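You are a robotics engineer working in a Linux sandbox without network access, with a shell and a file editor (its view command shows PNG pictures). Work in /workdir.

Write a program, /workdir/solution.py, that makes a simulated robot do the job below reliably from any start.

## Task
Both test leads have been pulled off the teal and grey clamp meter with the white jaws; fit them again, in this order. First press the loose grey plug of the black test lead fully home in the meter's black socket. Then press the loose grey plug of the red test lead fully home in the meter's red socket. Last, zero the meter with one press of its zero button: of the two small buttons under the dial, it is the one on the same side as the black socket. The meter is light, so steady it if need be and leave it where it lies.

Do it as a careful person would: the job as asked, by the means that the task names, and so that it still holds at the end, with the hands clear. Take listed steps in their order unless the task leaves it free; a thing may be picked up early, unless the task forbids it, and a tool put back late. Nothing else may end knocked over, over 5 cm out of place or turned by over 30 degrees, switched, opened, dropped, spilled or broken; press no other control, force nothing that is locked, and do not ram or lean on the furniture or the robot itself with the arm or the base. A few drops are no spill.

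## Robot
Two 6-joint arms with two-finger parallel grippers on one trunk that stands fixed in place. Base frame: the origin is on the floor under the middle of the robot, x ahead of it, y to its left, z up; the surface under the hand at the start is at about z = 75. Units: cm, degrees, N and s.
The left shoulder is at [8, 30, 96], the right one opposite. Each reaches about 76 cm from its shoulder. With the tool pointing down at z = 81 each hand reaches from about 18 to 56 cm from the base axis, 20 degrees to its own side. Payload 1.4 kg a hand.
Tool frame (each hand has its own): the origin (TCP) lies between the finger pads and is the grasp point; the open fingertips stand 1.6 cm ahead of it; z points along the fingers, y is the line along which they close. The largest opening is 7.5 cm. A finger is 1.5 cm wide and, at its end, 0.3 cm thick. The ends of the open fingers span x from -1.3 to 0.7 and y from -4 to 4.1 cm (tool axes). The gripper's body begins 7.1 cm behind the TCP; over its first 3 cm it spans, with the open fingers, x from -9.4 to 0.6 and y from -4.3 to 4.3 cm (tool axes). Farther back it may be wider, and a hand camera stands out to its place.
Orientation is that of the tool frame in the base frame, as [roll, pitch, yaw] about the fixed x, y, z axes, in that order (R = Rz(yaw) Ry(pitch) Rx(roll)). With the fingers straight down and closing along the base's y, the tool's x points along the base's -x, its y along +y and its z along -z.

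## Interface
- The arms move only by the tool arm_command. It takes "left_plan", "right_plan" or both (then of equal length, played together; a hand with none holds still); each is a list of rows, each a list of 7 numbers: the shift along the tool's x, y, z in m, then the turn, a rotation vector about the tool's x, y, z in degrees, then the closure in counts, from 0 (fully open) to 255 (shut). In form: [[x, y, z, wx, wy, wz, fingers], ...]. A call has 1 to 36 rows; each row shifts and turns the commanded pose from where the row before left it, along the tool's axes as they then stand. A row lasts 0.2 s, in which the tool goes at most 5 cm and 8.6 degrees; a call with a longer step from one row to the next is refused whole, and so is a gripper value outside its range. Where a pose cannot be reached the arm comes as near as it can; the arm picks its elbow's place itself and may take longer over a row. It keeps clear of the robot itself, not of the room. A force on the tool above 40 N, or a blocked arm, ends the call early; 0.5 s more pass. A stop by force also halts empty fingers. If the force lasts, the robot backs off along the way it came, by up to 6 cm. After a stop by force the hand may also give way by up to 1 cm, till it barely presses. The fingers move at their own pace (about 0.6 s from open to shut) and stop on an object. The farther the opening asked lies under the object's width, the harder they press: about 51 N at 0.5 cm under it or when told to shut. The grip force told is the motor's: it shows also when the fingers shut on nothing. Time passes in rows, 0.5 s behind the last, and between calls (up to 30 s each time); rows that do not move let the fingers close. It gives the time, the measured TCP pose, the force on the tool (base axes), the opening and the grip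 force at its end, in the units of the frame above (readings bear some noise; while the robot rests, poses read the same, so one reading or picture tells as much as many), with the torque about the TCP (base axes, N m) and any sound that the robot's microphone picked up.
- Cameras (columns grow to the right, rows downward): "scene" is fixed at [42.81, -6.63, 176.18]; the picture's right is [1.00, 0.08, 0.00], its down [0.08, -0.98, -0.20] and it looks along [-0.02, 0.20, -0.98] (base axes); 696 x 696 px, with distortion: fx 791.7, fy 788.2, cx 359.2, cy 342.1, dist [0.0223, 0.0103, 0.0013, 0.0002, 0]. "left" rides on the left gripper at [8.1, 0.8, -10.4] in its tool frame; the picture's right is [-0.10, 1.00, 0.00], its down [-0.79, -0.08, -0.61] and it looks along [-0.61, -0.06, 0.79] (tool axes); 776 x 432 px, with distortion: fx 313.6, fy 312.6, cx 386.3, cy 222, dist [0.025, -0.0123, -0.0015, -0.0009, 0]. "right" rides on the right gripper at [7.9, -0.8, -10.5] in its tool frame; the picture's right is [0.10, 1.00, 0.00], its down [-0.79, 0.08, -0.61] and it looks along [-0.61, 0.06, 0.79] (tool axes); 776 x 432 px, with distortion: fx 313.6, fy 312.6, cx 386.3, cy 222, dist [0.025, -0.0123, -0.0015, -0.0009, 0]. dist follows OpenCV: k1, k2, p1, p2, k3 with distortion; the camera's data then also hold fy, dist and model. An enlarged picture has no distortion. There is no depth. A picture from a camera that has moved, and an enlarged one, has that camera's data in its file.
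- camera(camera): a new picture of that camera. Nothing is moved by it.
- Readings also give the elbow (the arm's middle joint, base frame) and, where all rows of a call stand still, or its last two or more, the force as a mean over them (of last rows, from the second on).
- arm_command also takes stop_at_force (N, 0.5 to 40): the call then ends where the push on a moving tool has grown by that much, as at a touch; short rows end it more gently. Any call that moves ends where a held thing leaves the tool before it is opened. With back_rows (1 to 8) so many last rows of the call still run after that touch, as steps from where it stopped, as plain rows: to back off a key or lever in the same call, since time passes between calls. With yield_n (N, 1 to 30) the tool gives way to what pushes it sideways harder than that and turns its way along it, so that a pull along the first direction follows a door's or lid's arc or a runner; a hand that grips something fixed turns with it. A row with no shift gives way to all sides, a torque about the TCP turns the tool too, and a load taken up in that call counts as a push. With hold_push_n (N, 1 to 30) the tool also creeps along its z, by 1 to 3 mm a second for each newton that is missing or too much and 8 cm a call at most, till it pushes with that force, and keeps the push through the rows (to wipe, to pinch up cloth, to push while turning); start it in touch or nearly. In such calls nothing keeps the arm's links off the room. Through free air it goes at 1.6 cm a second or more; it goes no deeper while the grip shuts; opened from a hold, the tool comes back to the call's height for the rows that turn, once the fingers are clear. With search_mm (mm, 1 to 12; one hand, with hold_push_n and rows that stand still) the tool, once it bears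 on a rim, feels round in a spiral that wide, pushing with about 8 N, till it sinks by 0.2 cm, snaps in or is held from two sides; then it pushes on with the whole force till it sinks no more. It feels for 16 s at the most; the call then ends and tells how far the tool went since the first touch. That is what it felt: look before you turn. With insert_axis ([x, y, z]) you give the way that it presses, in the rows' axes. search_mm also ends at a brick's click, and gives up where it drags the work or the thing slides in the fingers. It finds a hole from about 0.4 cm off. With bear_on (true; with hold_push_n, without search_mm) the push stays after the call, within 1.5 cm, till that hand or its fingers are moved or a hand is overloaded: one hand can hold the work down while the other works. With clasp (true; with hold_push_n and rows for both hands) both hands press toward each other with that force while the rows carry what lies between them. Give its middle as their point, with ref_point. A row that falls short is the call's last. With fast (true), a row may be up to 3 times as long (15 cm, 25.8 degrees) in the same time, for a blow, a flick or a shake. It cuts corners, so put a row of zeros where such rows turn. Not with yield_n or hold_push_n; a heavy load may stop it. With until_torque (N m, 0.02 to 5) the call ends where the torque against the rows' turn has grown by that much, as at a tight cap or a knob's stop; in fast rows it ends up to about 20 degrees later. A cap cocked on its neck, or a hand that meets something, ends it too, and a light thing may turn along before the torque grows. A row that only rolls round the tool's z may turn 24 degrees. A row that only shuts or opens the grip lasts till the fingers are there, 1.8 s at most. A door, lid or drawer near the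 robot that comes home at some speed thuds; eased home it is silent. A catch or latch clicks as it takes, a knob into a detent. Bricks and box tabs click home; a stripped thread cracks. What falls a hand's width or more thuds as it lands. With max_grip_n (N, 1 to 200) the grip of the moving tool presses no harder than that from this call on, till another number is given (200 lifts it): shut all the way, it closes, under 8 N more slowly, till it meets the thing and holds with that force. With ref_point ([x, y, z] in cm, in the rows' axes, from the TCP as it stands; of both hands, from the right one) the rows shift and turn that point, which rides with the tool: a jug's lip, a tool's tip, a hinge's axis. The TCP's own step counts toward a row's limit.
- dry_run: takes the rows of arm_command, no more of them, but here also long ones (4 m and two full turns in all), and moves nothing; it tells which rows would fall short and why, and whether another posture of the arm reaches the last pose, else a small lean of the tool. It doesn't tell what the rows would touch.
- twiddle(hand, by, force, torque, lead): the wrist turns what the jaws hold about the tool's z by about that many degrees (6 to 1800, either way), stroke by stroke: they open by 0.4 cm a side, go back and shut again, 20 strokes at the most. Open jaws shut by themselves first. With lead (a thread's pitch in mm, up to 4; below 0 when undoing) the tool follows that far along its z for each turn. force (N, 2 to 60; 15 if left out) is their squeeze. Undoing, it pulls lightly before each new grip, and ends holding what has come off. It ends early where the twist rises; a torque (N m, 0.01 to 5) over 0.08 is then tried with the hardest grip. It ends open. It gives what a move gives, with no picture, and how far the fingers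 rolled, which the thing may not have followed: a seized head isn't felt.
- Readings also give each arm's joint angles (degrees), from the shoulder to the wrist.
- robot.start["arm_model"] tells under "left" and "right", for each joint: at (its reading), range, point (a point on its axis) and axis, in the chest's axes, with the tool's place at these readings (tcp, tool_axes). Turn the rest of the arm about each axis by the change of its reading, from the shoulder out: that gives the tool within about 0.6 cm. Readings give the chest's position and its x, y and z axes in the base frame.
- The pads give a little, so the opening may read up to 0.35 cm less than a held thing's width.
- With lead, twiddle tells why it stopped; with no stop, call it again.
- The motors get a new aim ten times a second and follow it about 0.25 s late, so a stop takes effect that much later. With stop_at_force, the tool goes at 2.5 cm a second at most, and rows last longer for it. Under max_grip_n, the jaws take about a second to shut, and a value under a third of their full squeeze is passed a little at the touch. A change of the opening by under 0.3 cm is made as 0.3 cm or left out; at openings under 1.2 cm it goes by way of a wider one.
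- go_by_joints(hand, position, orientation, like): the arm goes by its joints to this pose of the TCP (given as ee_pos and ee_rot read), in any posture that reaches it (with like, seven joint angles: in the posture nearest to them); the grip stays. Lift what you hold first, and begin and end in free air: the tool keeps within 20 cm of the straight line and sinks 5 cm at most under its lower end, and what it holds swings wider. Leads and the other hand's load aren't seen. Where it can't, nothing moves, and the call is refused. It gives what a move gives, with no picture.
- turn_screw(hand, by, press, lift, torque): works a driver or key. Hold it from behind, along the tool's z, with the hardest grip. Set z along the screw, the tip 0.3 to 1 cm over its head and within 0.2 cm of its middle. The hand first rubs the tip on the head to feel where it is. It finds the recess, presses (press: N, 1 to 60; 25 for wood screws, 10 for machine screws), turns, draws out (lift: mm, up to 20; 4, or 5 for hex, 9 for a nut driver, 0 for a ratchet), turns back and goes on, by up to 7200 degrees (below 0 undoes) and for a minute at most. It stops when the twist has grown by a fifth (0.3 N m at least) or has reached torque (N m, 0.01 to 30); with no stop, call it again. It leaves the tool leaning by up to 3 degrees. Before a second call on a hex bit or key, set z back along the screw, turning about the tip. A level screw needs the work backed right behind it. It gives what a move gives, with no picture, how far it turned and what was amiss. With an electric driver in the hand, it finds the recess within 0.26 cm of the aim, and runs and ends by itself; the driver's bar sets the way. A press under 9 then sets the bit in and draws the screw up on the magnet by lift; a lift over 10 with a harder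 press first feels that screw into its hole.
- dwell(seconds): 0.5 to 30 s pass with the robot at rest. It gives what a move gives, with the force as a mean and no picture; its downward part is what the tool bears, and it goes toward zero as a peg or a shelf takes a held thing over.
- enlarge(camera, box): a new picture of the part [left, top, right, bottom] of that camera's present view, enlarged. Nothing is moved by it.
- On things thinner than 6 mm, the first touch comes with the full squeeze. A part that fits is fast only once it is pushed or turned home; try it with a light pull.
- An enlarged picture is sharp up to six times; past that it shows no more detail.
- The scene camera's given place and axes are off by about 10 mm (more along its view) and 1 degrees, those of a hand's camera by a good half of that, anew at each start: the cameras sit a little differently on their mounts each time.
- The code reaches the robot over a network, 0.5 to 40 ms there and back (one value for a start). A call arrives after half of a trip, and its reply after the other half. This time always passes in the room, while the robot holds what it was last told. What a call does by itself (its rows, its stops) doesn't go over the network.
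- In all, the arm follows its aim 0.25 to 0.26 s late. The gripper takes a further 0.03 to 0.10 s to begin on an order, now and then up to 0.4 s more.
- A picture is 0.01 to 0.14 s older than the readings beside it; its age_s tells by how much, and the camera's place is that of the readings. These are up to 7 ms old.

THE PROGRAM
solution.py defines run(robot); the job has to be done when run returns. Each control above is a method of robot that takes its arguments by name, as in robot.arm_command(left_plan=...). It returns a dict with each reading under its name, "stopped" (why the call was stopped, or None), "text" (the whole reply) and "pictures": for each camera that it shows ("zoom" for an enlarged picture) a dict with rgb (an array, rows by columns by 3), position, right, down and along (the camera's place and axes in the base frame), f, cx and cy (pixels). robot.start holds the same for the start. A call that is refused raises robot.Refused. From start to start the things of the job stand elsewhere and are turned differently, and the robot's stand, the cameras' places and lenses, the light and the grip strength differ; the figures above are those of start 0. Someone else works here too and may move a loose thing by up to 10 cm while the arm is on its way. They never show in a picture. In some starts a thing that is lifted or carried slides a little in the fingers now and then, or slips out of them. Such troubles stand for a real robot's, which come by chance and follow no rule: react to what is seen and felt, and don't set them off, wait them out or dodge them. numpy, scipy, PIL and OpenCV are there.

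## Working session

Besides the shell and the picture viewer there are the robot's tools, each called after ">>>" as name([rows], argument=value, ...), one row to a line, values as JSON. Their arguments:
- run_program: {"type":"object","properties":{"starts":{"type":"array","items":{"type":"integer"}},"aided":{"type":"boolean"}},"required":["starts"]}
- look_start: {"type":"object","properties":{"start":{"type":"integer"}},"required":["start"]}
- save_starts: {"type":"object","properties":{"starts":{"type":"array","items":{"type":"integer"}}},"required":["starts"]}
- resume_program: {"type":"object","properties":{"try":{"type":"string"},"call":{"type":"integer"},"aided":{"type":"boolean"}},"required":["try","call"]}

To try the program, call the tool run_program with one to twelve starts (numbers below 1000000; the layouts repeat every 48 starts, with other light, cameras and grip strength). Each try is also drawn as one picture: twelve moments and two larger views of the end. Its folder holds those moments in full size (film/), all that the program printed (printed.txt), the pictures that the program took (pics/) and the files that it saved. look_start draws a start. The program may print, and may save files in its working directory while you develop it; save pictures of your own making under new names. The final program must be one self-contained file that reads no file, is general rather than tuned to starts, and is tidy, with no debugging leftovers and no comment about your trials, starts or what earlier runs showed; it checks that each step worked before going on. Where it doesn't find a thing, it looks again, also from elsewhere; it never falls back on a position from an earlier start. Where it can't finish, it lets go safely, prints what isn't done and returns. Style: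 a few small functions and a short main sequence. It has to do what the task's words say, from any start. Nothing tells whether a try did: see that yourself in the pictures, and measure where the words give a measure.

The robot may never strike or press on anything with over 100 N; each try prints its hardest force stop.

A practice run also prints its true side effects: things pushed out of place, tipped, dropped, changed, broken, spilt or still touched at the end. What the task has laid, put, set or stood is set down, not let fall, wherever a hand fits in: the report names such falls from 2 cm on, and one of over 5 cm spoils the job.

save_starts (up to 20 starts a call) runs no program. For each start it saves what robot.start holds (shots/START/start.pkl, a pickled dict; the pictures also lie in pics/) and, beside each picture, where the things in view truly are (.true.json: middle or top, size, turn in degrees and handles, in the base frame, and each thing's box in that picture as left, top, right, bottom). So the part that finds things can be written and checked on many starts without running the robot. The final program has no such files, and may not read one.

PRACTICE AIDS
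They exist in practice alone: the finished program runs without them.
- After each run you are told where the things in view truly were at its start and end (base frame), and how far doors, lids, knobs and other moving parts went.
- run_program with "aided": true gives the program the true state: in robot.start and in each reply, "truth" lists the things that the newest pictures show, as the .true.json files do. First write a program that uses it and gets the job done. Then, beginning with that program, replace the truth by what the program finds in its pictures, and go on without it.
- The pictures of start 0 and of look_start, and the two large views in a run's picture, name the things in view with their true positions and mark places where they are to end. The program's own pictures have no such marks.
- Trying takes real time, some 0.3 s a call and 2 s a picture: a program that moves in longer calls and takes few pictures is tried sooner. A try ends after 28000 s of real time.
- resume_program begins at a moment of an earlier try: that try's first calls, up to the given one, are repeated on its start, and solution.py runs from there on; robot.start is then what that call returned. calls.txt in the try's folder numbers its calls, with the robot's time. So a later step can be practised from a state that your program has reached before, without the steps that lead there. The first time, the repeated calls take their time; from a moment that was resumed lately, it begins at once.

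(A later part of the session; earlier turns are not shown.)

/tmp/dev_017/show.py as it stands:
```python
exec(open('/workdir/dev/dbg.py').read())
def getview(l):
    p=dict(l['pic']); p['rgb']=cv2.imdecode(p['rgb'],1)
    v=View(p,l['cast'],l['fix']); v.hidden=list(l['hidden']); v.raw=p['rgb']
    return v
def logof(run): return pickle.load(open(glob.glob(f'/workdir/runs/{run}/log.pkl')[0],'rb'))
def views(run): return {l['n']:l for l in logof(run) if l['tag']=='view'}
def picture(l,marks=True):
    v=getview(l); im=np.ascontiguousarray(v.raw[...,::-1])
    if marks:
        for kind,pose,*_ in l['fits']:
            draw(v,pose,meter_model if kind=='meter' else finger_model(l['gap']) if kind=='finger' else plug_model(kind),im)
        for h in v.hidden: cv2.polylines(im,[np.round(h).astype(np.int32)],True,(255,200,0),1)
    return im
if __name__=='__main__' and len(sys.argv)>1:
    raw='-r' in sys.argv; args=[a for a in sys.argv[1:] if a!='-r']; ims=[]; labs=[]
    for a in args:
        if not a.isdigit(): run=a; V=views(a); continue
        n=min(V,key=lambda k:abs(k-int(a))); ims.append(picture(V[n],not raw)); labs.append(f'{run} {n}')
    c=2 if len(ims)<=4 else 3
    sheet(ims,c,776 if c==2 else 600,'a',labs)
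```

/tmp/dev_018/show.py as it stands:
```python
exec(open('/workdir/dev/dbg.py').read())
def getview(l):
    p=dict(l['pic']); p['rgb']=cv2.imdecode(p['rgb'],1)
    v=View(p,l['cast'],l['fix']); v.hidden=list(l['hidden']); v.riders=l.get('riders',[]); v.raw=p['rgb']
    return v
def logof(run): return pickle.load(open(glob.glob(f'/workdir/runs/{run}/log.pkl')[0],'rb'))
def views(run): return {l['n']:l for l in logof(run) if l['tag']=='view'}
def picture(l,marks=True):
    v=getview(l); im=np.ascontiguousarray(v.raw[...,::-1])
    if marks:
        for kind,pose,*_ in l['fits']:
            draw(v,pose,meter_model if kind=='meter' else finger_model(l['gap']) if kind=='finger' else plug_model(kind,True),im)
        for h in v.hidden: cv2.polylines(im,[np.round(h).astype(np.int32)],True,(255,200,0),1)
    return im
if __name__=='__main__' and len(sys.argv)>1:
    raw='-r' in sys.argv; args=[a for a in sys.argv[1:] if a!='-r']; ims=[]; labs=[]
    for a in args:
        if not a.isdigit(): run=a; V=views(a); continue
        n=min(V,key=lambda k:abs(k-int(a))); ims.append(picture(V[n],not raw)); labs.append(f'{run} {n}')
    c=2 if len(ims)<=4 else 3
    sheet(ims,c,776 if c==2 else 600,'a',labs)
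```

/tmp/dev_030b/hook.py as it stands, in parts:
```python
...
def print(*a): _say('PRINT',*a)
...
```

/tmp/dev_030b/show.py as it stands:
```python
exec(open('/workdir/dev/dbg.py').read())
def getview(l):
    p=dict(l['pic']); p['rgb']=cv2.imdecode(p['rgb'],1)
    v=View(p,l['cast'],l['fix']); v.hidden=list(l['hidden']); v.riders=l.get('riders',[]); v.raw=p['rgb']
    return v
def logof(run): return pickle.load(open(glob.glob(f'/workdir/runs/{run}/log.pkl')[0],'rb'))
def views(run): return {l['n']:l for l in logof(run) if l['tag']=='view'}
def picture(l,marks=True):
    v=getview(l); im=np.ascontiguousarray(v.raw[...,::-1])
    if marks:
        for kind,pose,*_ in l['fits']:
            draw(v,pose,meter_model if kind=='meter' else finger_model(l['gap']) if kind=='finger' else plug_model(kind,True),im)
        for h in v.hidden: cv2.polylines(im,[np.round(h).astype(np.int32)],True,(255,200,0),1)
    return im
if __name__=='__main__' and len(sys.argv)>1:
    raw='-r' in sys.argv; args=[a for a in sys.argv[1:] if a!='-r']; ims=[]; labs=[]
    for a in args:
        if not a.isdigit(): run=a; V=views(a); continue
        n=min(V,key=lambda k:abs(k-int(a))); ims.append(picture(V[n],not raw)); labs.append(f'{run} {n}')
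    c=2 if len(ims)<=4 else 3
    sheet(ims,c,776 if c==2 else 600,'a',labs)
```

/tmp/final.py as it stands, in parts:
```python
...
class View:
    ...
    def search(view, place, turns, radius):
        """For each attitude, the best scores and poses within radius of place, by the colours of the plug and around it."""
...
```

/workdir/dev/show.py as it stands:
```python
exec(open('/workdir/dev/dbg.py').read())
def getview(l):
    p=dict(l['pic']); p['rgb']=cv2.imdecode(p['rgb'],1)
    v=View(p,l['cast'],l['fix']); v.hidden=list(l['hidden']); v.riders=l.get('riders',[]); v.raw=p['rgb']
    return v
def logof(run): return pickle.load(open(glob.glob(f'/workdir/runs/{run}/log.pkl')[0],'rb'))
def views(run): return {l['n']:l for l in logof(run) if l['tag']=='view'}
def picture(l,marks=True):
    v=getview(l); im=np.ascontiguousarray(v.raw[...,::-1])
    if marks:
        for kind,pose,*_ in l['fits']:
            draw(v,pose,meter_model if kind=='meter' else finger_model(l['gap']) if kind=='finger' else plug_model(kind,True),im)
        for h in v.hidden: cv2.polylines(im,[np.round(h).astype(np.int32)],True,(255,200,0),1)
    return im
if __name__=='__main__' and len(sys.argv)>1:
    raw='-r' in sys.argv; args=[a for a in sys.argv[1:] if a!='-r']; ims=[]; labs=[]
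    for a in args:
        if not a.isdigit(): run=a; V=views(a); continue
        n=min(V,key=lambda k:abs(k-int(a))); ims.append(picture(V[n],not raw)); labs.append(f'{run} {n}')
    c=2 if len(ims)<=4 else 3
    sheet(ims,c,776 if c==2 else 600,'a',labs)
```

View /workdir/viz/a.png

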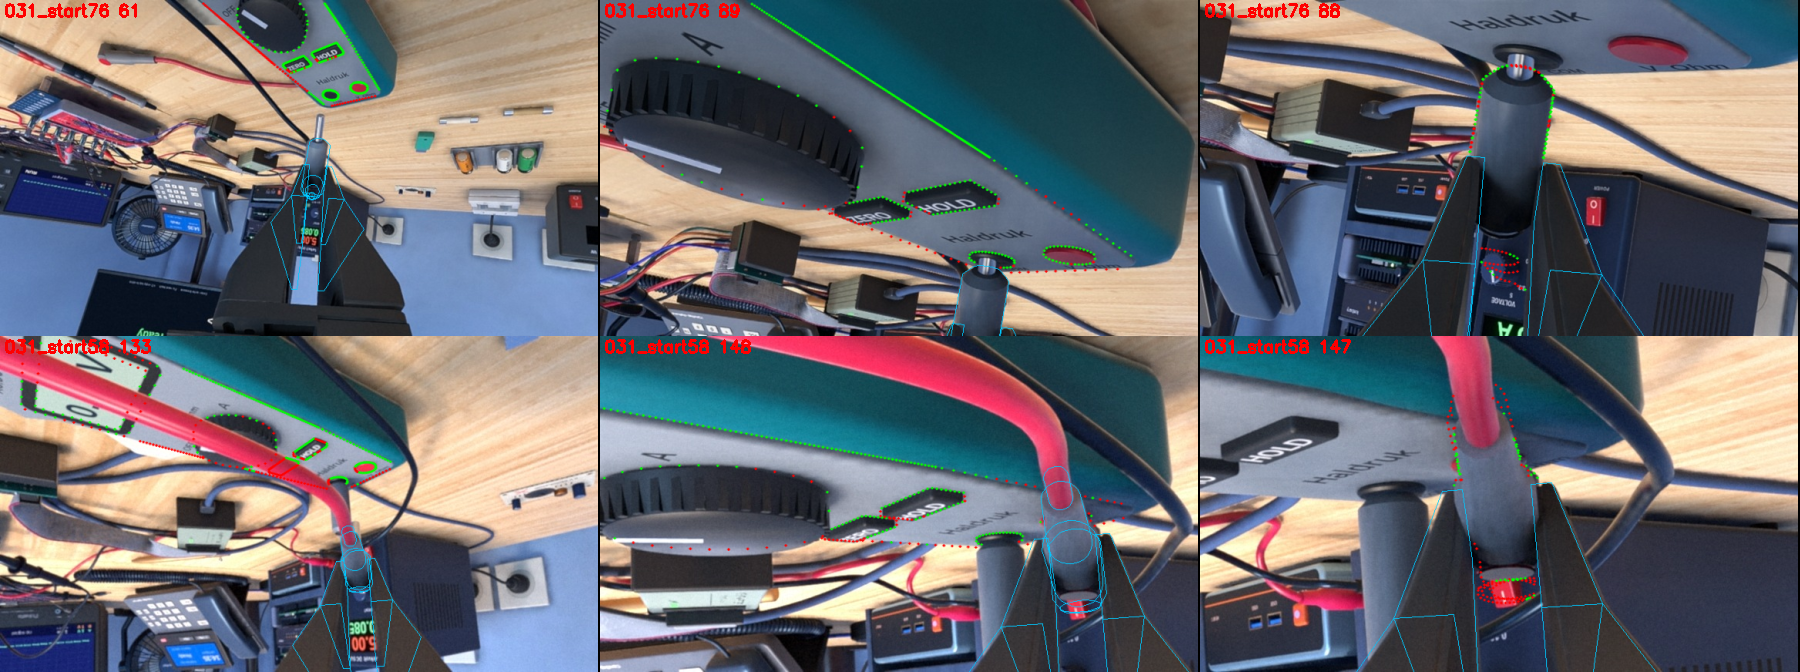

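```bash
cd /workdir; awk '($1>=93 && $1<=101) || ($1>=169 && $1<=190) || ($1>=240 && $1<=243)' runs/031_start84/log.txt | grep -v -E 'nudge|text st' | sed -E 's/  +/ /g; s/ gap.*lee/ lee/' | cut -c1-170;  python3 dev/show.py 031_start84 98 175 182 184 242 256
```

```text
 93 121.2 move r 3 [ 32.63 -10.25 76.69] h-34 t31 r-2 lag [-0.23 -0.14 -0.27] F [ 0. -1.1 0.8] lee6
 93 121.2 TAKEN 0.98
 94 122.4 move r 3 [ 33.52 -10.01 79.02] h-34 t31 r-3 lag [0.27 0.28 0.6 ] F [-1.2 -0.5 -3.3] lee10
 95 122.4 fit right red [ 34.11 -10.54 76.94] z[-0.07 0.11 0.99] h150 0.23 18 moved [ 0.08 -0.04 0. ] 4
 95 122.4 fit right red [ 34. -10.49 76.68] z[-0.21 0.22 0.95] h152 0.95 94 moved [ 0.23 -0.15 -0.21] 11
 96 124.8 move r 6 [40.1 -8.9 84.09] h-34 t31 r-2 lag [0.3 0.08 0.01] F [-5.8 -4.4 0.2] lee31
 97 124.8 fit right red [40.58 -9.33 81.77] z[-0.23 0.21 0.95] h152 0.95 101 moved [-0.01 0.02 0.02] 1
 98 130.0 move r 23 [52.66 -8.8 85.8 ] h84 t21 r1 lag [ 0.29 -0.04 -0.31] F [-6.5 -0.9 0.1] lee7
 99 130.0 fit right meter [51.46 -5.92 77.79] z[0.09 0.05 0.99] h91 0.90 175 moved [-0.38 1.22 -0.58] 7
100 130.0 fit right red [52.75 -8.59 83.44] z[-0.01 -0.13 0.99] h-94 0.73 79 moved [ 0.12 -0.01 0.04] 3
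100 130.0 PRINT Starting this step again: the socket is out of reach with this grasp.
100 130.0 BEGIN lay_down
101 133.0 move r 1 [52.48 -9.1 85.59] h84 t20 r1 lag [ 0.12 -0.09 0.4 ] F [4.6 2.3 0.5] lee8
169 249.9 move r 3 [ 36.01 -14.56 76.41] h3 t25 r-8 lag [-0.33 -0.24 -0.38] F [0.4 0.2 2.8] lee10
169 249.9 TAKEN 0.98
170 251.0 move r 3 [ 35.58 -14.86 78.81] h3 t24 r-8 lag [0.11 0.02 0.42] F [ 0.1 -0.3 -3.9] lee10
171 251.0 fit right red [ 35.74 -15.16 76.81] z[0.13 0.16 0.98] h-178 0.69 43 moved [ 0.02 -0.01 0.04] 2
171 251.0 fit right red [ 35.79 -15.17 76.79] z[0.13 0.17 0.98] h-178 0.70 45 moved [ 0.44 0. -0.08] 1
172 252.9 move r 5 [ 39.51 -14.94 83.29] h3 t24 r-9 lag [0.3 0.04 0.42] F [-1.6 0.5 -2.3] lee25
173 252.9 fit right red [ 39.67 -15.27 81.28] z[0.14 0.17 0.98] h-178 0.70 39 moved [ 0.01 -0.01 -0.01] 0
173 252.9 fit right red [ 39.72 -15.29 81.26] z[0.14 0.18 0.97] h-178 0.69 42 moved [ 0.44 -0. -0.08] 1
174 257.3 move r 17 [50.62 -9.07 84.26] h88 t29 r6 lag [ 0.4 -0. -0.5] F [-11.8 -3.6 -0.3] lee12
175 257.3 fit right meter [51.46 -5.58 77.47] z[0.1 0.04 0.99] h91 0.71 157 moved [0.38 1.15 0.31] 2
176 257.3 fit right red [50.55 -8.83 82.3 ] z[0.11 0.06 0.99] h-92 0.69 42 moved [ 0.12 -0.08 0.05] 1
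176 257.3 fit right red [50.55 -8.81 82.3 ] z[0.11 0.06 0.99] h-92 0.69 42 moved [ 0.02 0.42 -0.03] 0
176 257.3 CARRY yaw -174 sl8 h88 t29 r6
176 257.3 settle [ 2.35 3.18 -2.96] 12.9
177 262.2 move r 11 [54.88 -5.76 82.06] h97 t41 r1 lag [-1.47 -0.34 -1.22] F [10.8 0.8 2.1] lee3
178 262.2 fit right red [54.85 -5.1 80.08] z[ 0.04 -0.14 0.99] h-83 0.55 36 moved [-0.05 0.01 -0.12] 0
178 262.2 fit right red [54.87 -5.03 80.06] z[ 0.02 -0.15 0.99] h-83 0.61 39 moved [-0.03 0.46 0.05] 1
179 262.2 fit right meter [ 52.94 -10.26 79.55] z[-0.02 0.12 0.99] h89 0.07 17 moved [ 1.48 -4.69 2.08] 8
179 262.2 fit right meter [51.41 -5.76 77.34] z[-0.02 -0. 1. ] h90 0.06 15 moved [-0.05 -0.18 -0.14] 7
180 262.2 fit right meter [53.95 -4.33 77.61] z[0.09 0.03 1. ] h97 0.70 132 moved [2.49 1.25 0.14] 6
180 262.2 base [-0.86 0.61 2.5 ]
180 262.2 settle [ 0.55 0.84 -0.53] 8.3
181 266.1 text right hand out of reach, approached as far as the arm can: row 5 (row 5: joint 4 at its end (1 is at the shoulder); short by 1.3 cm and 1.0 degrees)
181 266.1 move r 9 [50.76 -6.93 79.87] h103 t39 r12 lag [0. 0. 0.] F [ 4.5 1.2 -3.4] lee-5
182 266.1 fit right red [50.38 -6.29 77.94] z[ 0.21 -0.09 0.97] h-79 0.46 29 moved [0.06 0.04 0.06] 0
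182 266.1 fit right red [50.39 -6.31 77.94] z[ 0.21 -0.08 0.98] h-79 0.46 30 moved [-0.06 0.36 0.06] 0
182 266.1 fit right red [50.64 -6.25 78.99] z[ 0.25 -0.26 0.93] h-81 0.47 22 moved [0.12 0.82 1.16] 11
183 266.1 fit right meter [54.3 -1.95 76.48] z[ 0.38 -0.04 0.93] h94 0.06 14 moved [ 0.35 2.38 -1.13] 18
183 266.1 fit right meter [54. -4.37 77.52] z[0.14 0.01 0.99] h95 0.03 6 moved [ 0.05 -0.04 -0.09] 4
184 266.1 fit right meter [52.49 -7.99 77.16] z[0.33 0.02 0.94] h102 0.16 30 moved [-1.46 -3.66 -0.45] 16
184 266.1 PRINT Starting this step again: the meter is not where it was.
184 266.1 BEGIN lay_down
185 272.6 STOPPED stopped in row 5 (right hand): the arm was blocked; the commanded pose is now the measured one
185 272.6 PRINT While letting go, the right arm has stopped in row 5 (right hand): the arm was blocked; the commanded pose is now the measured one.
185 272.6 BEGIN lay_down
186 274.2 STOPPED stopped in row 1 (right hand): the arm was blocked; the commanded pose is now the measured one
186 274.2 PRINT While letting go, the right arm has stopped in row 1 (right hand): the arm was blocked; the commanded pose is now the measured one.
186 274.2 BEGIN lay_down
187 275.8 STOPPED stopped in row 1 (right hand): the arm was blocked; the commanded pose is now the measured one
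187 275.8 PRINT While letting go, the right arm has stopped in row 1 (right hand): the arm was blocked; the commanded pose is now the measured one.
188 277.2 move r 3 [47.28 -7.19 88.2 ] h103 t40 r7 lag [-0.04 -0.06 0.14] F [-8. -1.7 -2.3] lee9
189 278.8 move r 5 [48.34 -6.75 93.16] h104 t40 r6 lag [-0.65 -0.33 0.16] F [ 2.2 -0.1 0.4] lee-5
190 280.4 move r 3 [48.25 -6.81 93.24] h103 t40 r6 lag [-0.56 -0.27 0.08] F [ 2.8 0. -0.2] lee-5
240 350.8 PLUG red [ 34.7 -20.21 75.1 ] z[-0.22 -0.18 0.96] h161 anchor [-9.52 22.85] free inf ease 29 lacks -inf spots 142
241 371.3 move r 10 [ 36.36 -18.94 83.78] h-20 t35 r-5 lag [-0.88 -0.35 -0.11] F [-1.1 -2.2 1.1] lee11
242 371.3 fit right red [ 36.77 -29.94 74.34] z[-0.44 0.34 0.83] h-146 0.42 93 moved [ 3.13 -9.35 -1.45] 62
242 371.3 PRINT Starting this step again: the plug is not where it was.
243 375.8 move r 3 [ 36.43 -18.89 83.76] h-20 t35 r-4 lag [-0.95 -0.4 -0.09] F [ 1. -0.4 1.5] lee11
```

View /workdir/viz/a.png

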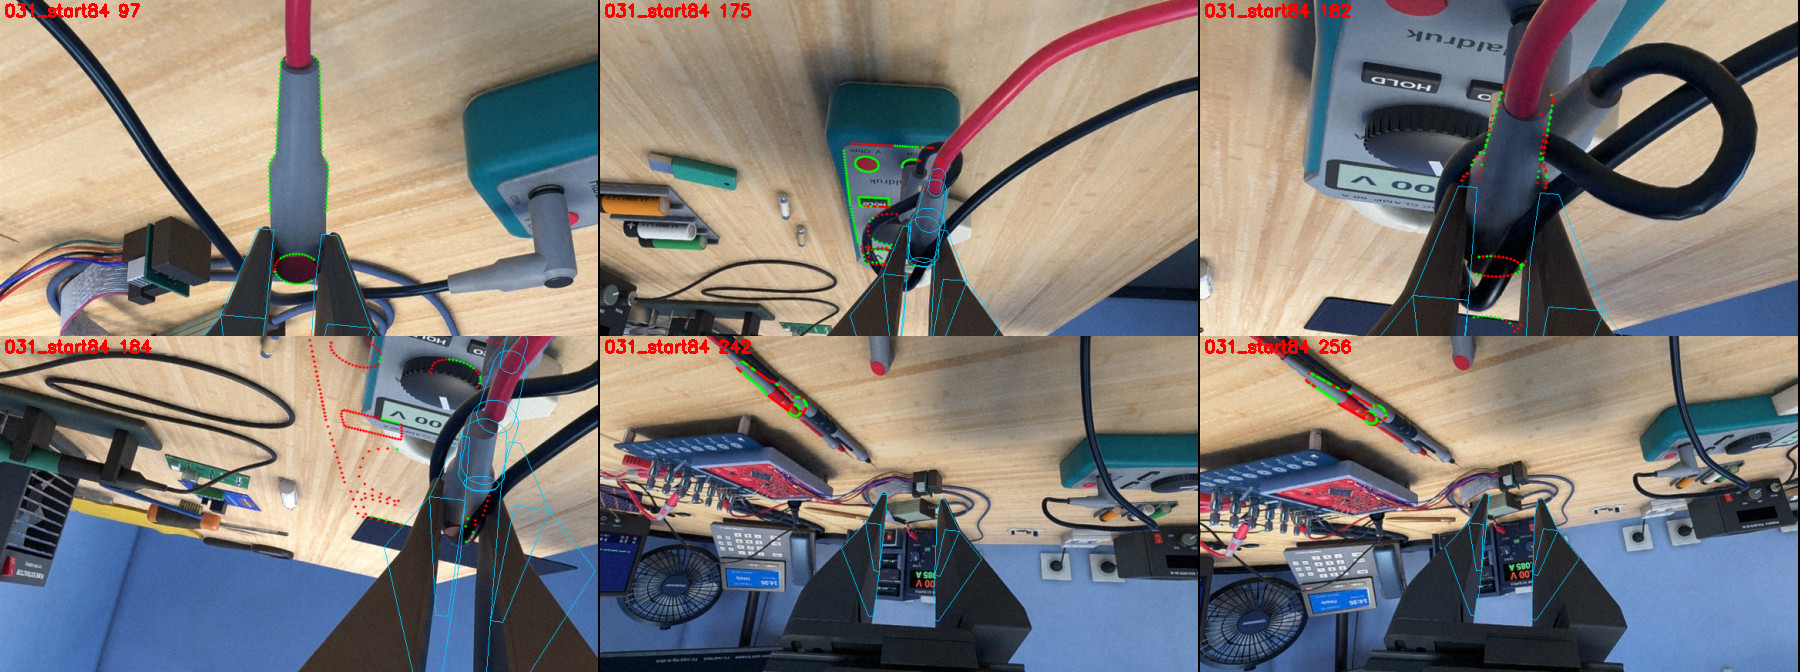

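```bash
cd /workdir; cat > dev/t52.py <<'E'
# per carry: slant, tilt, fit share, presses, outcome
import re,glob,sys,numpy as np
rows=[]
for f in sorted(sum((glob.glob(f'runs/{r}_start*/log.txt') for r in sys.argv[1:]),[])):
    cur=None; flip=None
    for l in open(f):
        m=re.search(r'PLUG (\w+)',l)
        if m: colour=m[1]; pulled=False
        m=re.search(r'GRASP \w+ (\w+).*flip (\d)',l)
        if m: flip=m[2] if m[1]=='seat' else 'h'
        if 'BEGIN draw_lead' in l: pulled=True
        m=re.search(r'CARRY yaw (-?\d+) (?:sl(\d+) )?h(-?\d+) t(-?\d+)',l)
        if m: cur=dict(f=f[5:-8],c=colour[0],flip=flip,yaw=int(m[1]),sl=int(m[2] or 0),t=int(m[4]),sh={},ms=[],n=0,out='?',lee=[],pull=pulled); rows.append(cur)
        if cur:
            m=re.search(r'^ *(\d+) .*fit (?:left|right) (black|red) .* (\d\.\d\d) (\d+) moved',l)
            if m and not cur['n']: cur['sh'][m[1]]=max(cur['sh'].get(m[1],0),float(m[3]))
            m=re.search(r'fit (?:left|right) meter .* (\d\.\d\d) (\d+) moved',l)
            if m and not cur['n']: cur['ms'].append(int(m[2]))
            m=re.search(r'move .* t(-?\d+) .*lee(-?\d+)',l)
            if m and not cur['n']: cur['lee']=int(m[2]); cur['t']=int(m[1])
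            if ' PRESS' in l: cur['n']+=1
            if 'INSERT' in l: cur['out']=l.split()[-1]; cur=None
            elif 'PRINT' in l: cur['out']=l.split(': ')[-1][:30].strip(); cur=None
good=[r for r in rows if r['out']=='True' and r['n']<=1]
print(len(rows),'first press',len(good))
sh=lambda r:np.median(list(r['sh'].values()) or [0])
print('good: share pct',np.percentile([sh(r) for r in good],[0,5,25,50]).round(2),'tilt>=42',sum(r['t']>=42 for r in good),'sl4',sum(r['sl']==4 for r in good),'sl8',sum(r['sl']==8 for r in good),'pulled',sum(r['pull'] for r in good))
for r in rows:
    if r not in good: print(r['f'],r['c'],'flip',r['flip'],'yaw',r['yaw'],'sl',r['sl'],'t',r['t'],f'share {sh(r):.2f}','meter',r['ms'][-1:],'lee',r['lee'],'pull'*r['pull'],'n',r['n'],r['out'])
E
python3 dev/t52.py 028 029 030 031
```

```text
81 first press 53
good: share pct [0.58 0.66 0.77 0.83] tilt>=42 4 sl4 9 sl8 0 pulled 2
028_start23 r flip 1 yaw -84 sl 0 t 45 share 0.75 meter [146] lee 28  n 0 the meter is not where it was.
028_start29 b flip 1 yaw -174 sl 0 t 35 share 0.81 meter [180] lee 6  n 0 the hand does not come to its
028_start32 r flip 1 yaw -90 sl 0 t 24 share 0.66 meter [145] lee 38  n 0 ?
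028_start35 b flip 0 yaw 90 sl 0 t 24 share 0.77 meter [234] lee 26  n 2 True
028_start35 r flip 0 yaw -78 sl 0 t 4 share 0.88 meter [261] lee 12  n 2 True
030_start41 b flip h yaw -174 sl 0 t 35 share 0.96 meter [340] lee 23 pull n 2 True
030_start41 r flip 1 yaw -60 sl 8 t 48 share 0.61 meter [102] lee 15  n 3 the arm was blocked; the comma
030_start41 r flip 1 yaw -54 sl 0 t 41 share 0.68 meter [102] lee 14  n 0 the meter is not where it was.
030_start42 b flip 1 yaw 84 sl 0 t 24 share 0.93 meter [159] lee 17  n 2 True
030_start43 b flip 1 yaw 126 sl 0 t 37 share 0.85 meter [195] lee 19  n 3 True
030_start44 b flip h yaw -48 sl 0 t 36 share 0.71 meter [187] lee 45 pull n 1 False
030_start44 b flip h yaw -18 sl 0 t 33 share 0.74 meter [120] lee 34 pull n 2 True
030_start46 r flip 0 yaw -168 sl 0 t 38 share 0.80 meter [307] lee 17  n 3 True
030_start47 b flip 1 yaw -174 sl 0 t 33 share 0.86 meter [179] lee 12  n 0 False
031_start58 r flip 1 yaw -42 sl 8 t 45 share 0.52 meter [157] lee 8  n 4 the arm was blocked; the comma
031_start58 r flip 1 yaw -48 sl 8 t 49 share 0.60 meter [90] lee 11  n 0 the meter is not where it was.
031_start58 r flip 1 yaw 0 sl 0 t 47 share 0.40 meter [374] lee 12  n 0 the plug has turned in the fin
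031_start58 r flip h yaw 138 sl 0 t 46 share 0.85 meter [149] lee 17  n 1 ?
031_start75 b flip 1 yaw 84 sl 0 t 8 share 0.80 meter [204] lee 9  n 2 True
031_start76 b flip 0 yaw 144 sl 0 t 50 share 0.62 meter [281] lee 14 pull n 8 False
031_start76 b flip 0 yaw 180 sl 0 t 50 share 0.69 meter [249] lee 28 pull n 5 False
031_start77 b flip 0 yaw 54 sl 0 t 42 share 0.98 meter [226] lee 12  n 2 True
031_start84 b flip 0 yaw 174 sl 0 t 46 share 0.90 meter [256] lee 18  n 2 True
031_start84 r flip 1 yaw -174 sl 8 t 39 share 0.54 meter [30] lee -5  n 0 the meter is not where it was.
031_start90 r flip h yaw -168 sl 0 t 43 share 0.82 meter [391] lee 11  n 2 True
031_start90 b flip h yaw 108 sl 8 t 18 share 0.94 meter [194] lee 12  n 3 False
031_start90 b flip h yaw 90 sl 8 t 18 share 0.91 meter [179] lee 10  n 4 False
031_start90 b flip 0 yaw -18 sl 0 t 24 share 0.74 meter [97] lee 12  n 2 True
```

```bash
cd /workdir; cat dev/p2_shapes.py; sed -n 1,300p dev/p3_vision.py
```

```text
# ---------------------------------------------------------------- shapes, as sets of convex parts

def rings(profile, axis=Z, origin=(0, 0, 0)):
    """A turned part from (place along the axis, radius) pairs."""
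    a = np.linspace(0, 2 * np.pi, 32, endpoint=False)[:, None]
    circle = np.cos(a) * Y + np.sin(a) * np.cross(axis, Y)
    return np.vstack([origin + s * axis + r * circle for s, r in profile])


def block(xs, ys, zs):
    return np.array(list(product(xs, ys, zs)), float)


def plug_parts(height, tail_height, neck, length):
    """Origin under the barrel, z up the barrel, x along the tail."""
    up = tail_height * Z
    return {"barrel": rings([(0, 0.35), (0.2, 0.55), (height - 0.229, 0.55), (height - 0.023, 0.416)]),
            "cap": rings([(height - 0.023, 0.416), (height, 0.416)]),
            "neck": rings([(0, 0.513), (neck, 0.513), (neck + 0.218, 0.394)], X, up),
            "tail": rings([(neck + 0.218, 0.394), (length, 0.295)], X, up),
            "lead": rings([(length, 0.18), (length + 0.7, 0.18)], X, up)}


def finger_parts(gap):
    """Both fingers in the tool frame: the slim end of each, and its thick root."""
    def section(side, z, front, thickness):
        pad, rear = gap / 2 + 0.015 * (1.45 - z), -0.57 - 0.79 * (1.45 - z)
        return [(front, side * pad, z), (front, side * (pad + thickness), z), (rear, side * pad, z), (rear, side * (pad + 0.3), z)]

    parts = {}
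    for side in (-1, 1):
        kink = section(side, -1.264, 0.705, 0.726)
        parts["end", side] = np.array(section(side, 1.45, 0.69, 0.288) + kink)
        parts["root", side] = np.array(kink + section(side, -3.15, 0.79, 1.392))
    return parts


TABLE = 75.0
PLUG_SIZES = {"black": (2.903, 2.38, 1.613, 3.24), "red": (1.591, 1.061, 2.066, 4.105)}
RIVAL = {"black": "red", "red": "black"}
BODY = ("barrel", "neck", "tail")
PLUGS = {colour: plug_parts(*sizes) for colour, sizes in PLUG_SIZES.items()}

# The meter's origin is on its face between the sockets, with x toward the jaws and z out of the face.
SOCKETS = {"black": 0.99 * Y, "red": -1.21 * Y}
SEATED = 0.2
ZERO = np.array([3.5, 1.1, 0.146])
METER = {**{colour: rings([(0, 0.54), (0.08, 0.54)], Z, place) for colour, place in SOCKETS.items()},
         "zero": block((3.15, 3.85), (0.305, 1.895), (0, 0.146)),
         "hold": block((3.15, 3.85), (-1.895, -0.305), (0, 0.146)),
         "dial": rings([(0, 1.627), (0.55, 1.627)], Z, 6.5 * X),
         "bezel": block((9.96, 13.05), (-2.4, 2.4), (0, 0.05)),
         "screen": block((10.3, 12.705), (-2.056, 2.056), (0.05,)),
         "panel": np.vstack([block((x,), (-y, y), (-0.155, 0)) for x, y in ((-1.26, 2.16), (4.09, 2.487), (13.5, 2.62))])}

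# ---------------------------------------------------------------- pictures

def wood_pixels(log):
    warm, green = log[..., 0] - log[..., 2], log[..., 1] - (log[..., 0] + log[..., 2]) / 2
    return (warm > 0.12) & (warm < 0.75) & (abs(green) < 0.12) & (log[..., 1] > 4.3), warm, green


def colour_cast(picture):
    """Gains that give the bench's wood the same hue in every camera."""
    wood, warm, green = wood_pixels(np.log(picture["rgb"] + 8.0))
    warm, green = np.median(warm[wood]) - 0.29, np.median(green[wood]) - 0.02
    return np.exp([-warm / 2, -green, warm / 2])


class View:
    """An enlarged picture, colour-balanced, with its pinhole camera, the outlines of what hides things, and parts that ride on them."""

    def __init__(self, picture, cast, fix):
        self.axes = np.array([picture["right"], picture["down"], picture["along"]]) @ fix[:3, :3].T
        self.position = apply(fix, picture["position"])
        self.f, self.centre = picture["f"], np.array([picture["cx"], picture["cy"]])
        rgb = cv2.GaussianBlur(((picture["rgb"] + 8.0) * cast).astype(np.float32), (0, 0), 0.8)
        wood = wood_pixels(np.log(rgb[::3, ::3]))[0]
        self.rgb = rgb / (np.median(rgb[::3, ::3, 1][wood]) if wood.mean() > 0.05 else 170)
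        self.size = np.array(rgb.shape[1::-1])
        self.hidden, self.riders = [], []

    def project(self, points):
        p = (points - self.position) @ self.axes.T
        return self.f * p[..., :2] / np.maximum(p[..., 2:], 0.5) + self.centre

    def scale(self, point):
        """Pixels per cm at a point."""
        return self.f / max((point - self.position) @ self.axes[2], 0.5)

    def on_level(self, pixel, height):
        ray = np.append((pixel - self.centre) / self.f, 1) @ self.axes
        return self.position + ray * (height - self.position[2]) / min(ray[2], -0.05)

    def sample(self, pixels):
        pixels = pixels.astype(np.float32)
        return cv2.remap(self.rgb, pixels[..., 0], pixels[..., 1], cv2.INTER_LINEAR, borderMode=cv2.BORDER_REPLICATE)

    def hull(self, pose, part):
        """Outline of a convex part: its vertex numbers and their pixels."""
        pixels = self.project(apply(pose, part))
        order = cv2.convexHull(pixels.astype(np.float32), returnPoints=False)[:, 0]
        return order, pixels[order]

    def planes(self):
        planes = colours(self.rgb)
        for plane, polygon in product(planes.values(), self.hidden):
            cv2.fillConvexPoly(plane, np.round(polygon).astype(np.int32), 0)
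        return planes


def colours(rgb):
    """How much each pixel looks grey, red, dark, teal and wooden, from 0 to 1."""
    r, g, b = np.moveaxis(np.log(rgb), -1, 0)
    warm, green = r - b, g - (r + b) / 2
    plain = ramp(warm, 0.12, 0.0) * ramp(warm, -0.75, -0.55) * ramp(abs(green), 0.16, 0.10)
    return {"grey": plain * ramp(g, -1.25, -0.9),
            "red": ramp(r - g, 0.25, 0.45),
            "black": ramp(np.maximum(r, g), -0.55, -0.95) * ramp(g - r, 0.55, 0.35),
            "teal": ramp(g - r, 0.3, 0.55) * ramp(b - g, 0.4, 0.25),
            "wood": ramp(warm, 0.05, 0.17) * ramp(r - g, 0.4, 0.28) * ramp(g, -0.9, -0.6)}


def outside(polygon, pixels):
    """Signed distance of pixels from a convex polygon, positive outside."""
    edges = np.roll(polygon, -1, 0) - polygon
    normals = edges[:, ::-1] * [1, -1] / (norm(edges, axis=1)[:, None] + 1e-9)
    return (pixels @ normals.T - (polygon * normals).sum(1)).max(1)


def outline(view, pose, parts, name, step, covers=()):
    """Samples along the visible outline of one part: model points and outward normals in the picture."""
    order, polygon = view.hull(pose, parts[name])
    edges = np.roll(polygon, -1, 0) - polygon
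    lengths = norm(edges, axis=1)
    ends = np.cumsum(lengths)
    scale = view.scale(apply(pose, parts[name].mean(0)))
    along = np.arange(step * scale / 2, ends[-1], step * scale)[:2000]
    k = np.searchsorted(ends, along)
    share = (1 - (ends[k] - along) / lengths[k])[:, None]
    points = parts[name][order[k]] * (1 - share) + parts[name][np.roll(order, -1)[k]] * share
    pixels = view.project(apply(pose, points))
    seen = ((pixels > 4) & (pixels < view.size - 5)).all(1)
    for cover in covers:
        seen &= outside(view.hull(pose, parts[cover])[1], pixels) > 0.02 * scale
    for cover in view.hidden + [view.hull(pose, part)[1] for part in view.riders]:
        seen &= outside(cover, pixels) > 0.06 * scale
    return points[seen], (edges[k][:, ::-1] * [1, -1] / lengths[k, None])[seen]


def find_edges(view, pixels, normals, reach, rate):
    """Along each normal, the offset of the best edge within reach, and how good it is."""
    offsets = np.arange(-np.ceil(reach) - 4, np.ceil(reach) + 5)
    strip = view.sample(pixels[:, None] + offsets[:, None] * normals[:, None])
    inner, outer = strip[:, :-6], strip[:, 6:]
    slope = norm(strip[:, 4:-2] - strip[:, 2:-4], axis=-1)
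    peak = np.zeros(slope.shape, bool)
    peak[:, 1:-1] = (slope[:, 1:-1] >= slope[:, :-2]) & (slope[:, 1:-1] > slope[:, 2:])
    worth = peak * rate(inner, outer) * slope / (slope + 0.12)
    k = (worth * np.exp(-0.5 * (offsets[3:-3] / reach) ** 2)).argmax(1).clip(1, slope.shape[1] - 2)
    rows = np.arange(len(k))
    before, at, after = slope[rows, k - 1], slope[rows, k], slope[rows, k + 1]
    return offsets[3:-3][k] + np.clip((after - before) / (4 * at - 2 * before - 2 * after + 1e-6), -0.5, 0.5), worth[rows, k]


def match(view, pose, model, reach):
    """Model outline points, their normals, the edges found for them and the weights of these."""
    found = []
    for points, normals, rate in model(view, pose):
        if len(points):
            pixels = view.project(apply(pose, points))
            offsets, worth = find_edges(view, pixels, normals, reach, rate)
            found.append((points, normals, pixels + offsets[:, None] * normals, ramp(worth, 0.05, 0.3)))
    return [np.concatenate(column) for column in zip(*found)] if found else None


REACHES, LOOSE = (0.5, 0.4, 0.3, 0.2, 0.1, 0.05, 0.03), (3, 3, 3, 30, 30, 30)


def fit(view, pose, model, reaches, slack=LOOSE, prior=None):
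    """Pull a model onto the picture's edges; gives the pose, the share of its outline found, and the count."""
    prior = pose if prior is None else prior
    scale = view.scale(pose[:3, 3])
    for reach in reaches:
        reach = max(reach * scale, 2.5)
        found = match(view, pose, model, reach)
        if found is None or found[3].sum() < 8:
            return pose, 0.0, 0
        points, normals, edges, weights = found

        def moved(step):
            return pose @ frame(step[:3], turn(step[3:]))

        def misses(T):
            return ((view.project(apply(T, points)) - edges) * normals).sum(1)

        def residuals(step):
            T = moved(step)
            drift = inv(prior) @ T
            miss = misses(T) / max(reach / 5, 0.6)
            return np.concatenate([np.sqrt(weights * np.log1p(miss ** 2)) * np.sign(miss),
                                   np.append(drift[:3, 3], turn_of(drift[:3, :3])) / slack])

        pose = moved(least_squares(residuals, np.zeros(6), method="lm", x_scale=[1, 1, 1, 20, 20, 20], max_nfev=60).x)
    good = weights * (abs(misses(pose)) < max(1.2, 0.02 * scale))
    return pose, good.mean(), good.sum()


def contrast(channels, sign):
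    """Rates edges that get brighter (sign 1) or darker (sign -1) toward the outside."""
    def rate(inner, outer):
        return ramp(sign * np.log(outer[..., channels].mean(-1) / inner[..., channels].mean(-1)), 0.05, 0.3)
    return rate


def unveiled(view, pose, points, normals, colour):
    """The samples of an outline that do not lie under a lead of this colour."""
    if not len(points):
        return points, normals
    across = np.array([[-0.45], [0], [0.45]]) * view.scale(pose[:3, 3]) * normals[:, None]
    inner, middle, outer = colours(view.sample(view.project(apply(pose, points))[:, None] + across))[colour].T
    keep = middle - np.maximum(inner, outer) < 0.6
    return points[keep], normals[keep]


def plug_model(colour, shaded=False):
    parts = PLUGS[colour]

    def body_edge(inner, outer):
        within, beyond = colours(inner), colours(outer)
        return np.maximum(within["grey"] * (1 - 0.5 * beyond["grey"]), shaded * within["black"] * (1 - beyond["black"]) * contrast([0, 1, 2], 1)(inner, outer))

    def cap_edge(inner, outer):
        return contrast([1], 1)(inner, outer) * (1 - 0.7 * colours(inner)["grey"] * colours(outer)["grey"] * ramp(inner[..., 1], 0.5, 0.8))

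    def model(view, pose):
        for name in BODY:
            yield *unveiled(view, pose, *outline(view, pose, parts, name, 0.07, [n for n in parts if n != name]), RIVAL[colour]), body_edge
        if angle(pose[:3, 2], view.position - apply(pose, parts["cap"].mean(0))) < 82:
            yield *outline(view, pose, parts, "cap", 0.06), cap_edge
    return model


def meter_model(view, pose):
    def on_panel(inner, outer):
        return contrast([1, 2], 1)(inner, outer) * colours(outer)["grey"]

    def panel_edge(inner, outer):
        return colours(inner)["grey"] * contrast([0], -1)(inner, outer) * ramp(np.log(outer[..., 1] / outer[..., 0]), 0.1, 0.3)

    for name in ("black", "red", "zero", "hold"):
        yield *outline(view, pose, METER, name, 0.08, ["dial"]), on_panel
    yield *outline(view, pose, METER, "dial", 0.3), on_panel
    yield *outline(view, pose, METER, "bezel", 0.3, ["dial"]), on_panel
    yield *outline(view, pose, METER, "screen", 0.3, ["dial"]), contrast([1], -1)
    points, normals = outline(view, pose, METER, "panel", 0.15, ["dial", "zero", "hold"])
    keep = (points[:, 0] < 9.5) & ((points[:, 0] > -0.9) | (abs(points[:, 1]) < 1.8))
    yield points[keep], normals[keep], panel_edge


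def finger_model(gap):
    parts = finger_parts(gap)

    def edge(inner, outer):
        return np.maximum(contrast([0], 1)(inner, outer), contrast([2], 1)(inner, outer)) * ramp(inner.max(-1), 0.75, 0.55)

    def model(view, pose):
        for name in parts:
            points, normals = outline(view, pose, parts, name, 0.06, [n for n in parts if n != name])
            keep = points[:, 2] > -1.6
            yield points[keep], normals[keep], edge
    return model


def stencils(polygons, size):
    """A function that draws the mask of some of these convex outlines."""
    def mask(*names, grow=0):
        drawn = np.zeros(size, np.uint8)
        for name in names:
            cv2.fillConvexPoly(drawn, cv2.convexHull(np.round(polygons[name] * 16).astype(np.int32)), 1, shift=4)
        return cv2.dilate(drawn, np.ones((3, 3), np.uint8), iterations=round(grow)).astype(np.float32)
    return mask


def spread(mask, least=1):
    return mask / max(mask.sum(), least)


def peaks(area, pattern, apart):
    """Slide a pattern over an area; gives the score and the place of the two best matches."""
    scores = cv2.matchTemplate(area.astype(np.float32), np.dstack(list(pattern.values())).astype(np.float32), cv2.TM_CCORR)
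    for _ in range(2):
        _, score, _, spot = cv2.minMaxLoc(scores)
        yield score, np.array(spot)
        cv2.circle(scores, spot, int(apart), -1, -1)


def plug_search(colour):
    def search(view, place, turns, radius):
        """For each attitude, the best scores and poses within radius of place, by the colours of the plug and around it."""
        density = 8 if radius < 8 else 5.6
        k, reach, half = density / view.scale(place), int(radius * density), int(5.5 * density)
        corner, planes = np.round((view.project(place) + 0.5) * k - 0.5) - reach, view.planes()
        area = cv2.resize(np.dstack([planes[name] for name in ("grey", "wood", colour)]), None, fx=k, fy=k, interpolation=cv2.INTER_AREA)
        area = cv2.warpAffine(area, np.column_stack([np.eye(2), half - corner]), (2 * (reach + half) + 1,) * 2)
        for R in turns:
            mask = stencils({name: (view.project(place + part @ R.T) - view.project(place)) * k + half for name, part in PLUGS[colour].items()}, (2 * half + 1,) * 2)
            cap = mask("cap") * (angle(R[:, 2], view.position - place) < 82)
            body, lead = spread(mask(*BODY) * (1 - cap)), mask("lead") * (1 - mask(*BODY))
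            around = spread(mask(*BODY, grow=0.4 * density) * (1 - mask(*PLUGS[colour])))
            pattern = {"grey": 0.7 * body - 0.5 * around, "wood": 0.5 * around - 0.4 * body,
                       colour: 0.3 * spread(cap, density ** 2 / 5) + 0.3 * spread(lead, density ** 2 / 8) - 0.5 * body}
            for score, spot in peaks(area, pattern, 3 * density):
                yield score, frame(view.on_level((corner + spot + 0.5) / k - 0.5, place[2]), R)
    return search


def detail(image):
    return cv2.GaussianBlur(image, (0, 0), 0.8) - cv2.GaussianBlur(image, (0, 0), 2.5)


def meter_search(view, place, turns, radius):
    """For each attitude and height, the best scores and poses within radius of place, by the picture as it falls on the face's plane."""
    density, corner, size = 5, np.array([-2.4, -3.2]), (33, 82)
    mask = stencils({name: (part[:, :2] - corner) * density for name, part in dict(METER, case=block((-2.2, 12), (-3, 3), (0,))).items()}, size)
    dark = mask("black", "zero", "hold", "dial")
    face, marks = spread(mask("panel") * (1 - dark) * (1 - mask("red", "bezel"))), detail(1.5 * mask("screen") - mask("bezel") - dark)
    pattern = {"grey": 0.4 * face - 0.2 * spread(dark), "teal": 0.4 * spread(mask("case") * (1 - mask("panel"))) - 0.4 * face,
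               "red": 0.3 * spread(mask("red")) - 0.3 * face, "black": 0.15 * spread(mask("black")) + 0.15 * spread(mask("dial")) - 0.3 * face,
               "light": 0.7 * marks / abs(marks).sum()}
    planes = dict(view.planes(), light=np.log(view.rgb.max(-1)))
    planes = [cv2.blur(planes[name], (int(view.scale(place) / 8 + 1),) * 2) for name in pattern]
    reach, distance = int(radius * density), norm(view.position - place)
    lattice = np.dstack(np.meshgrid(np.arange(-reach, size[1] + reach), np.arange(-reach, size[0] + reach), 0)) / density + [*corner, 0]
    for R, level in product(turns, range(-int(60 / distance), int(60 / distance) + 1)):
        pose = frame(place + level * distance / 20 * Z, R)
        pixels = view.project(apply(pose, lattice)).astype(np.float32)
        *area, light = (cv2.remap(plane, pixels, None, cv2.INTER_LINEAR) for plane in planes)
        for score, spot in peaks(np.dstack([*area, np.clip(detail(light) / 0.1, -1, 1)]), pattern, 3 * density):
            yield score, pose @ frame(np.append(spot - reach, 0) / density)


def likeliest(found):
    return [pose for _, pose in sorted(found, key=lambda pair: -pair[0])]


def attitudes(yaws, rolls=(0,), pitches=(0,)):
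    yaw, roll, pitch = grid(yaws, rolls, pitches)
    return spin(yaw, Z) @ spin(pitch, Y) @ spin(roll, X)


class Thing(NamedTuple):
    """How a thing is recognised: a coarse colour pattern finds it, an outline model gives its pose if the least share of it shows."""
    name: str
```

```bash
cd /workdir; sed -n 300,430p dev/p3_vision.py; python3 dev/show.py 031_start93 79 80 86 57 
```

```text
    name: str
    search: Callable
    attitudes: list
    model: Callable
    corners: np.ndarray
    height: float
    least: float


RESTING, HANGING = attitudes(range(0, 360, 15), range(-80, 81, 20)), attitudes(range(0, 360, 15), range(-60, 61, 30), (30, 55, 80))
THE_METER = Thing("meter", meter_search, [attitudes(range(0, 360, 5))], meter_model, block((-1.5, 7), (-2.5, 2.5), (0,)), TABLE + 3.1, 0.5)
THE_PLUG = {colour: Thing(colour, plug_search(colour), [RESTING, HANGING], plug_model(colour),
                          np.vstack([parts["barrel"][::4], parts["tail"][::4]]), TABLE, 0.6) for colour, parts in PLUGS.items()}
LEAD_STEP = 0.7


def best_fit(view, model, guesses, reaches=REACHES, **options):
    return max((fit(view, guess, model, reaches, **options) for guess in guesses), key=lambda result: result[1] * result[2])


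def wears_colour(view, colour, plug):
    """Whether the cap and the lead of a plug have this colour."""
    parts = PLUGS[colour]
    spots = np.vstack([0.5 * (parts[name] + parts[name].mean(0))[::8] for name in ("cap", "lead")])
    return (colours(view.sample(view.project(apply(plug, spots))[None]))["red"].mean() > 0.3) == (colour == "red")


def trace_lead(view, colour, plug):
    """Follow a lead from its plug for as long as it shows; gives its points and how clearly each one shows."""
    r, g, _ = np.moveaxis(np.log(view.rgb), -1, 0)
    plane = (r - g if colour == "red" else -np.maximum(r, g) - colours(view.rgb)["teal"]).astype(np.float32)
    neck, end = view.project(apply(plug, block((0, PLUG_SIZES[colour][3]), (0,), (PLUG_SIZES[colour][1],))))
    paths, headings, scores = np.array([[[*end, 1]]]), np.radians([bearing(end - neck)]), np.zeros(1)
    best, bends, scale = (0, paths[0]), np.radians(np.arange(-24, 25, 6)), view.scale(plug[:3, 3])
    for _ in range(60):
        parents, bend = np.repeat(np.arange(len(scores)), len(bends)), np.tile(bends, len(scores))
        headings = headings[parents] + bend
        ahead = np.column_stack([np.cos(headings), np.sin(headings)]) * scale
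        tips = paths[parents, -1, :2] + LEAD_STEP * ahead
        across = (tips[:, None] + np.array([[-0.45], [0], [0.45]]) * (ahead[:, None, ::-1] * [1, -1])).astype(np.float32)
        left, middle, right = cv2.remap(plane, across[..., 0], across[..., 1], cv2.INTER_LINEAR, borderMode=cv2.BORDER_REPLICATE).T
        marks = np.column_stack([tips, ramp(middle - np.maximum(left, right), 0.05, 0.45)])
        scores = scores[parents] + marks[:, 2] - 0.35 - 2 * bend ** 2
        order = np.argsort(-scores)
        cells = np.round(np.column_stack([tips / scale / 0.15, headings / 0.2]))[order]
        keep = order[np.sort(np.unique(cells, axis=0, return_index=True)[1])[:150]]
        paths, headings, scores = np.concatenate([paths[parents[keep]], marks[keep, None]], 1), headings[keep], scores[keep]
        best = max(best, (scores[0], paths[0]), key=lambda pair: pair[0])
    return np.array([view.on_level(mark[:2], TABLE + 1.2) for mark in best[1]]), best[1][:, 2]


def bare_spots(view):
    """Places on the bench with nothing thicker than a lead around them."""
    places = block(np.arange(24, 56, 2), np.arange(-30, 31, 2), (TABLE,))
    scale = view.scale(places.mean(0))
    wood = cv2.blur(colours(view.rgb)["wood"], (int(1.5 * scale),) * 2) > 0.45
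    room = cv2.distanceTransform(wood.astype(np.uint8), cv2.DIST_L2, 5) / scale
    columns, rows = np.clip(view.project(places), 0, view.size - 1).astype(int).T
    return places[room[rows, columns] >= min(5.5, room[rows, columns].max() - 1)]


class Link:
    """The robot's controls, with a record of what its microphone has picked up."""

    def __init__(self, robot):
        self.robot, self.start, self.sounds = robot, robot.start, ""

    def call(self, control, **arguments):
        try:
            reply = getattr(self.robot, control)(**arguments)
        except self.robot.Refused as refusal:
            raise Trouble(f"the robot refused: {refusal}")
        self.sounds += " " + str(reply.get("heard") or "")
        return reply


class Camera:
    """A camera that takes enlarged pictures of given places and finds things in them."""

    def __init__(self, link, name):
        picture = link.start["pictures"][name]
        self.link, self.name, self.cast = link, name, colour_cast(picture)
        self.size, self.f, self.centre = np.array(picture["rgb"].shape[1::-1]), picture["f"], np.array([picture["cx"], picture["cy"]])
        self.told = frame(picture["position"], np.array([picture["right"], picture["down"], picture["along"]]).T)
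        self.fix, self.hidden = np.eye(4), []

    def look(self, points, margin, covers=(), riders=()):
        local = apply(inv(self.fix @ self.told), points)
        depth = np.maximum(local[:, 2:], 3)
        pixels, margin = self.f * local[:, :2] / depth + self.centre, margin * self.f / np.median(depth)
        low, high = pixels.min(0) - margin, pixels.max(0) + margin
        half = self.size / 2 * np.clip(((high - low) / self.size).max(), 1 / 6, 1)
        middle = np.clip((low + high) / 2, half, self.size - half)
        reply = self.link.call("enlarge", camera=self.name, box=[int(round(v)) for v in (*(middle - half), *(middle + half))])
        view = View(reply["pictures"]["zoom"], self.cast, self.fix)
        view.hidden, view.riders = [view.hull(np.eye(4), part)[1] for part in (*self.hidden, *covers)], riders
        return view

    def recognise(self, thing, guess, radius, covers=(), riders=(), turns=()):
        """The thing's pose if it lies within radius of the guess, turned about as guessed or as in turns; else None."""
        view = self.look(apply(guess, thing.corners), radius, covers, riders)
        nods, yaws = grid((-7, 0, 7), range(-12, 13, 4))
        found = likeliest(thing.search(view, guess[:3, 3], [*spin(nods, view.axes[0]) @ guess[:3, :3] @ spin(yaws, Z), *turns], radius))[:5]
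        pose, share, count = best_fit(view, thing.model, [guess, frame(found[0][:3, 3], guess[:3, :3])] + found)
        return pose if share > thing.least and count > 40 and (thing is THE_METER or wears_colour(view, thing.name, pose)) else None

    def follow(self, thing, guess, covers=(), riders=()):
        """The pose of a thing that is known to within a few millimetres, or None; if much is hidden, it is looked for all around first."""
        view = self.look(apply(guess, thing.corners), 0.8, covers, riders)
        for reaches, slack in (REACHES, LOOSE), (REACHES[2:], (0.3, 0.3, 0.3, 3, 3, 3)):
            pose, share, count = best_fit(view, thing.model, [guess], reaches, slack=slack)
            if share > thing.least + 0.1 and count > 40:
                return pose
        found = self.recognise(thing, guess, 4, covers, riders)
        return pose if found is None and share > 0.4 and count > 30 else found

    def hunt(self, thing, xs, ys, radius, covers=(), riders=()):
        """Go over a grid of cells, then look closely at the likeliest places; gives the thing's pose or None."""
        views = [(self.look(cell + block((-radius, radius), (-radius, radius), (0,)), 3, covers), cell) for cell in block(xs, ys, (thing.height,))]
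        for turns in thing.attitudes:
            tried = []
            for guess in likeliest(pair for view, cell in views for pair in thing.search(view, cell, turns[::2], radius + 0.5)):
                if len(tried) < 6 and all(norm(guess[:3, 3] - place) > 3 for place in tried):
                    tried.append(guess[:3, 3])
                    pose = self.recognise(thing, guess, 2.5, covers, riders, () if thing is THE_METER else turns)
                    if pose is not None:
                        return pose
        return None
```

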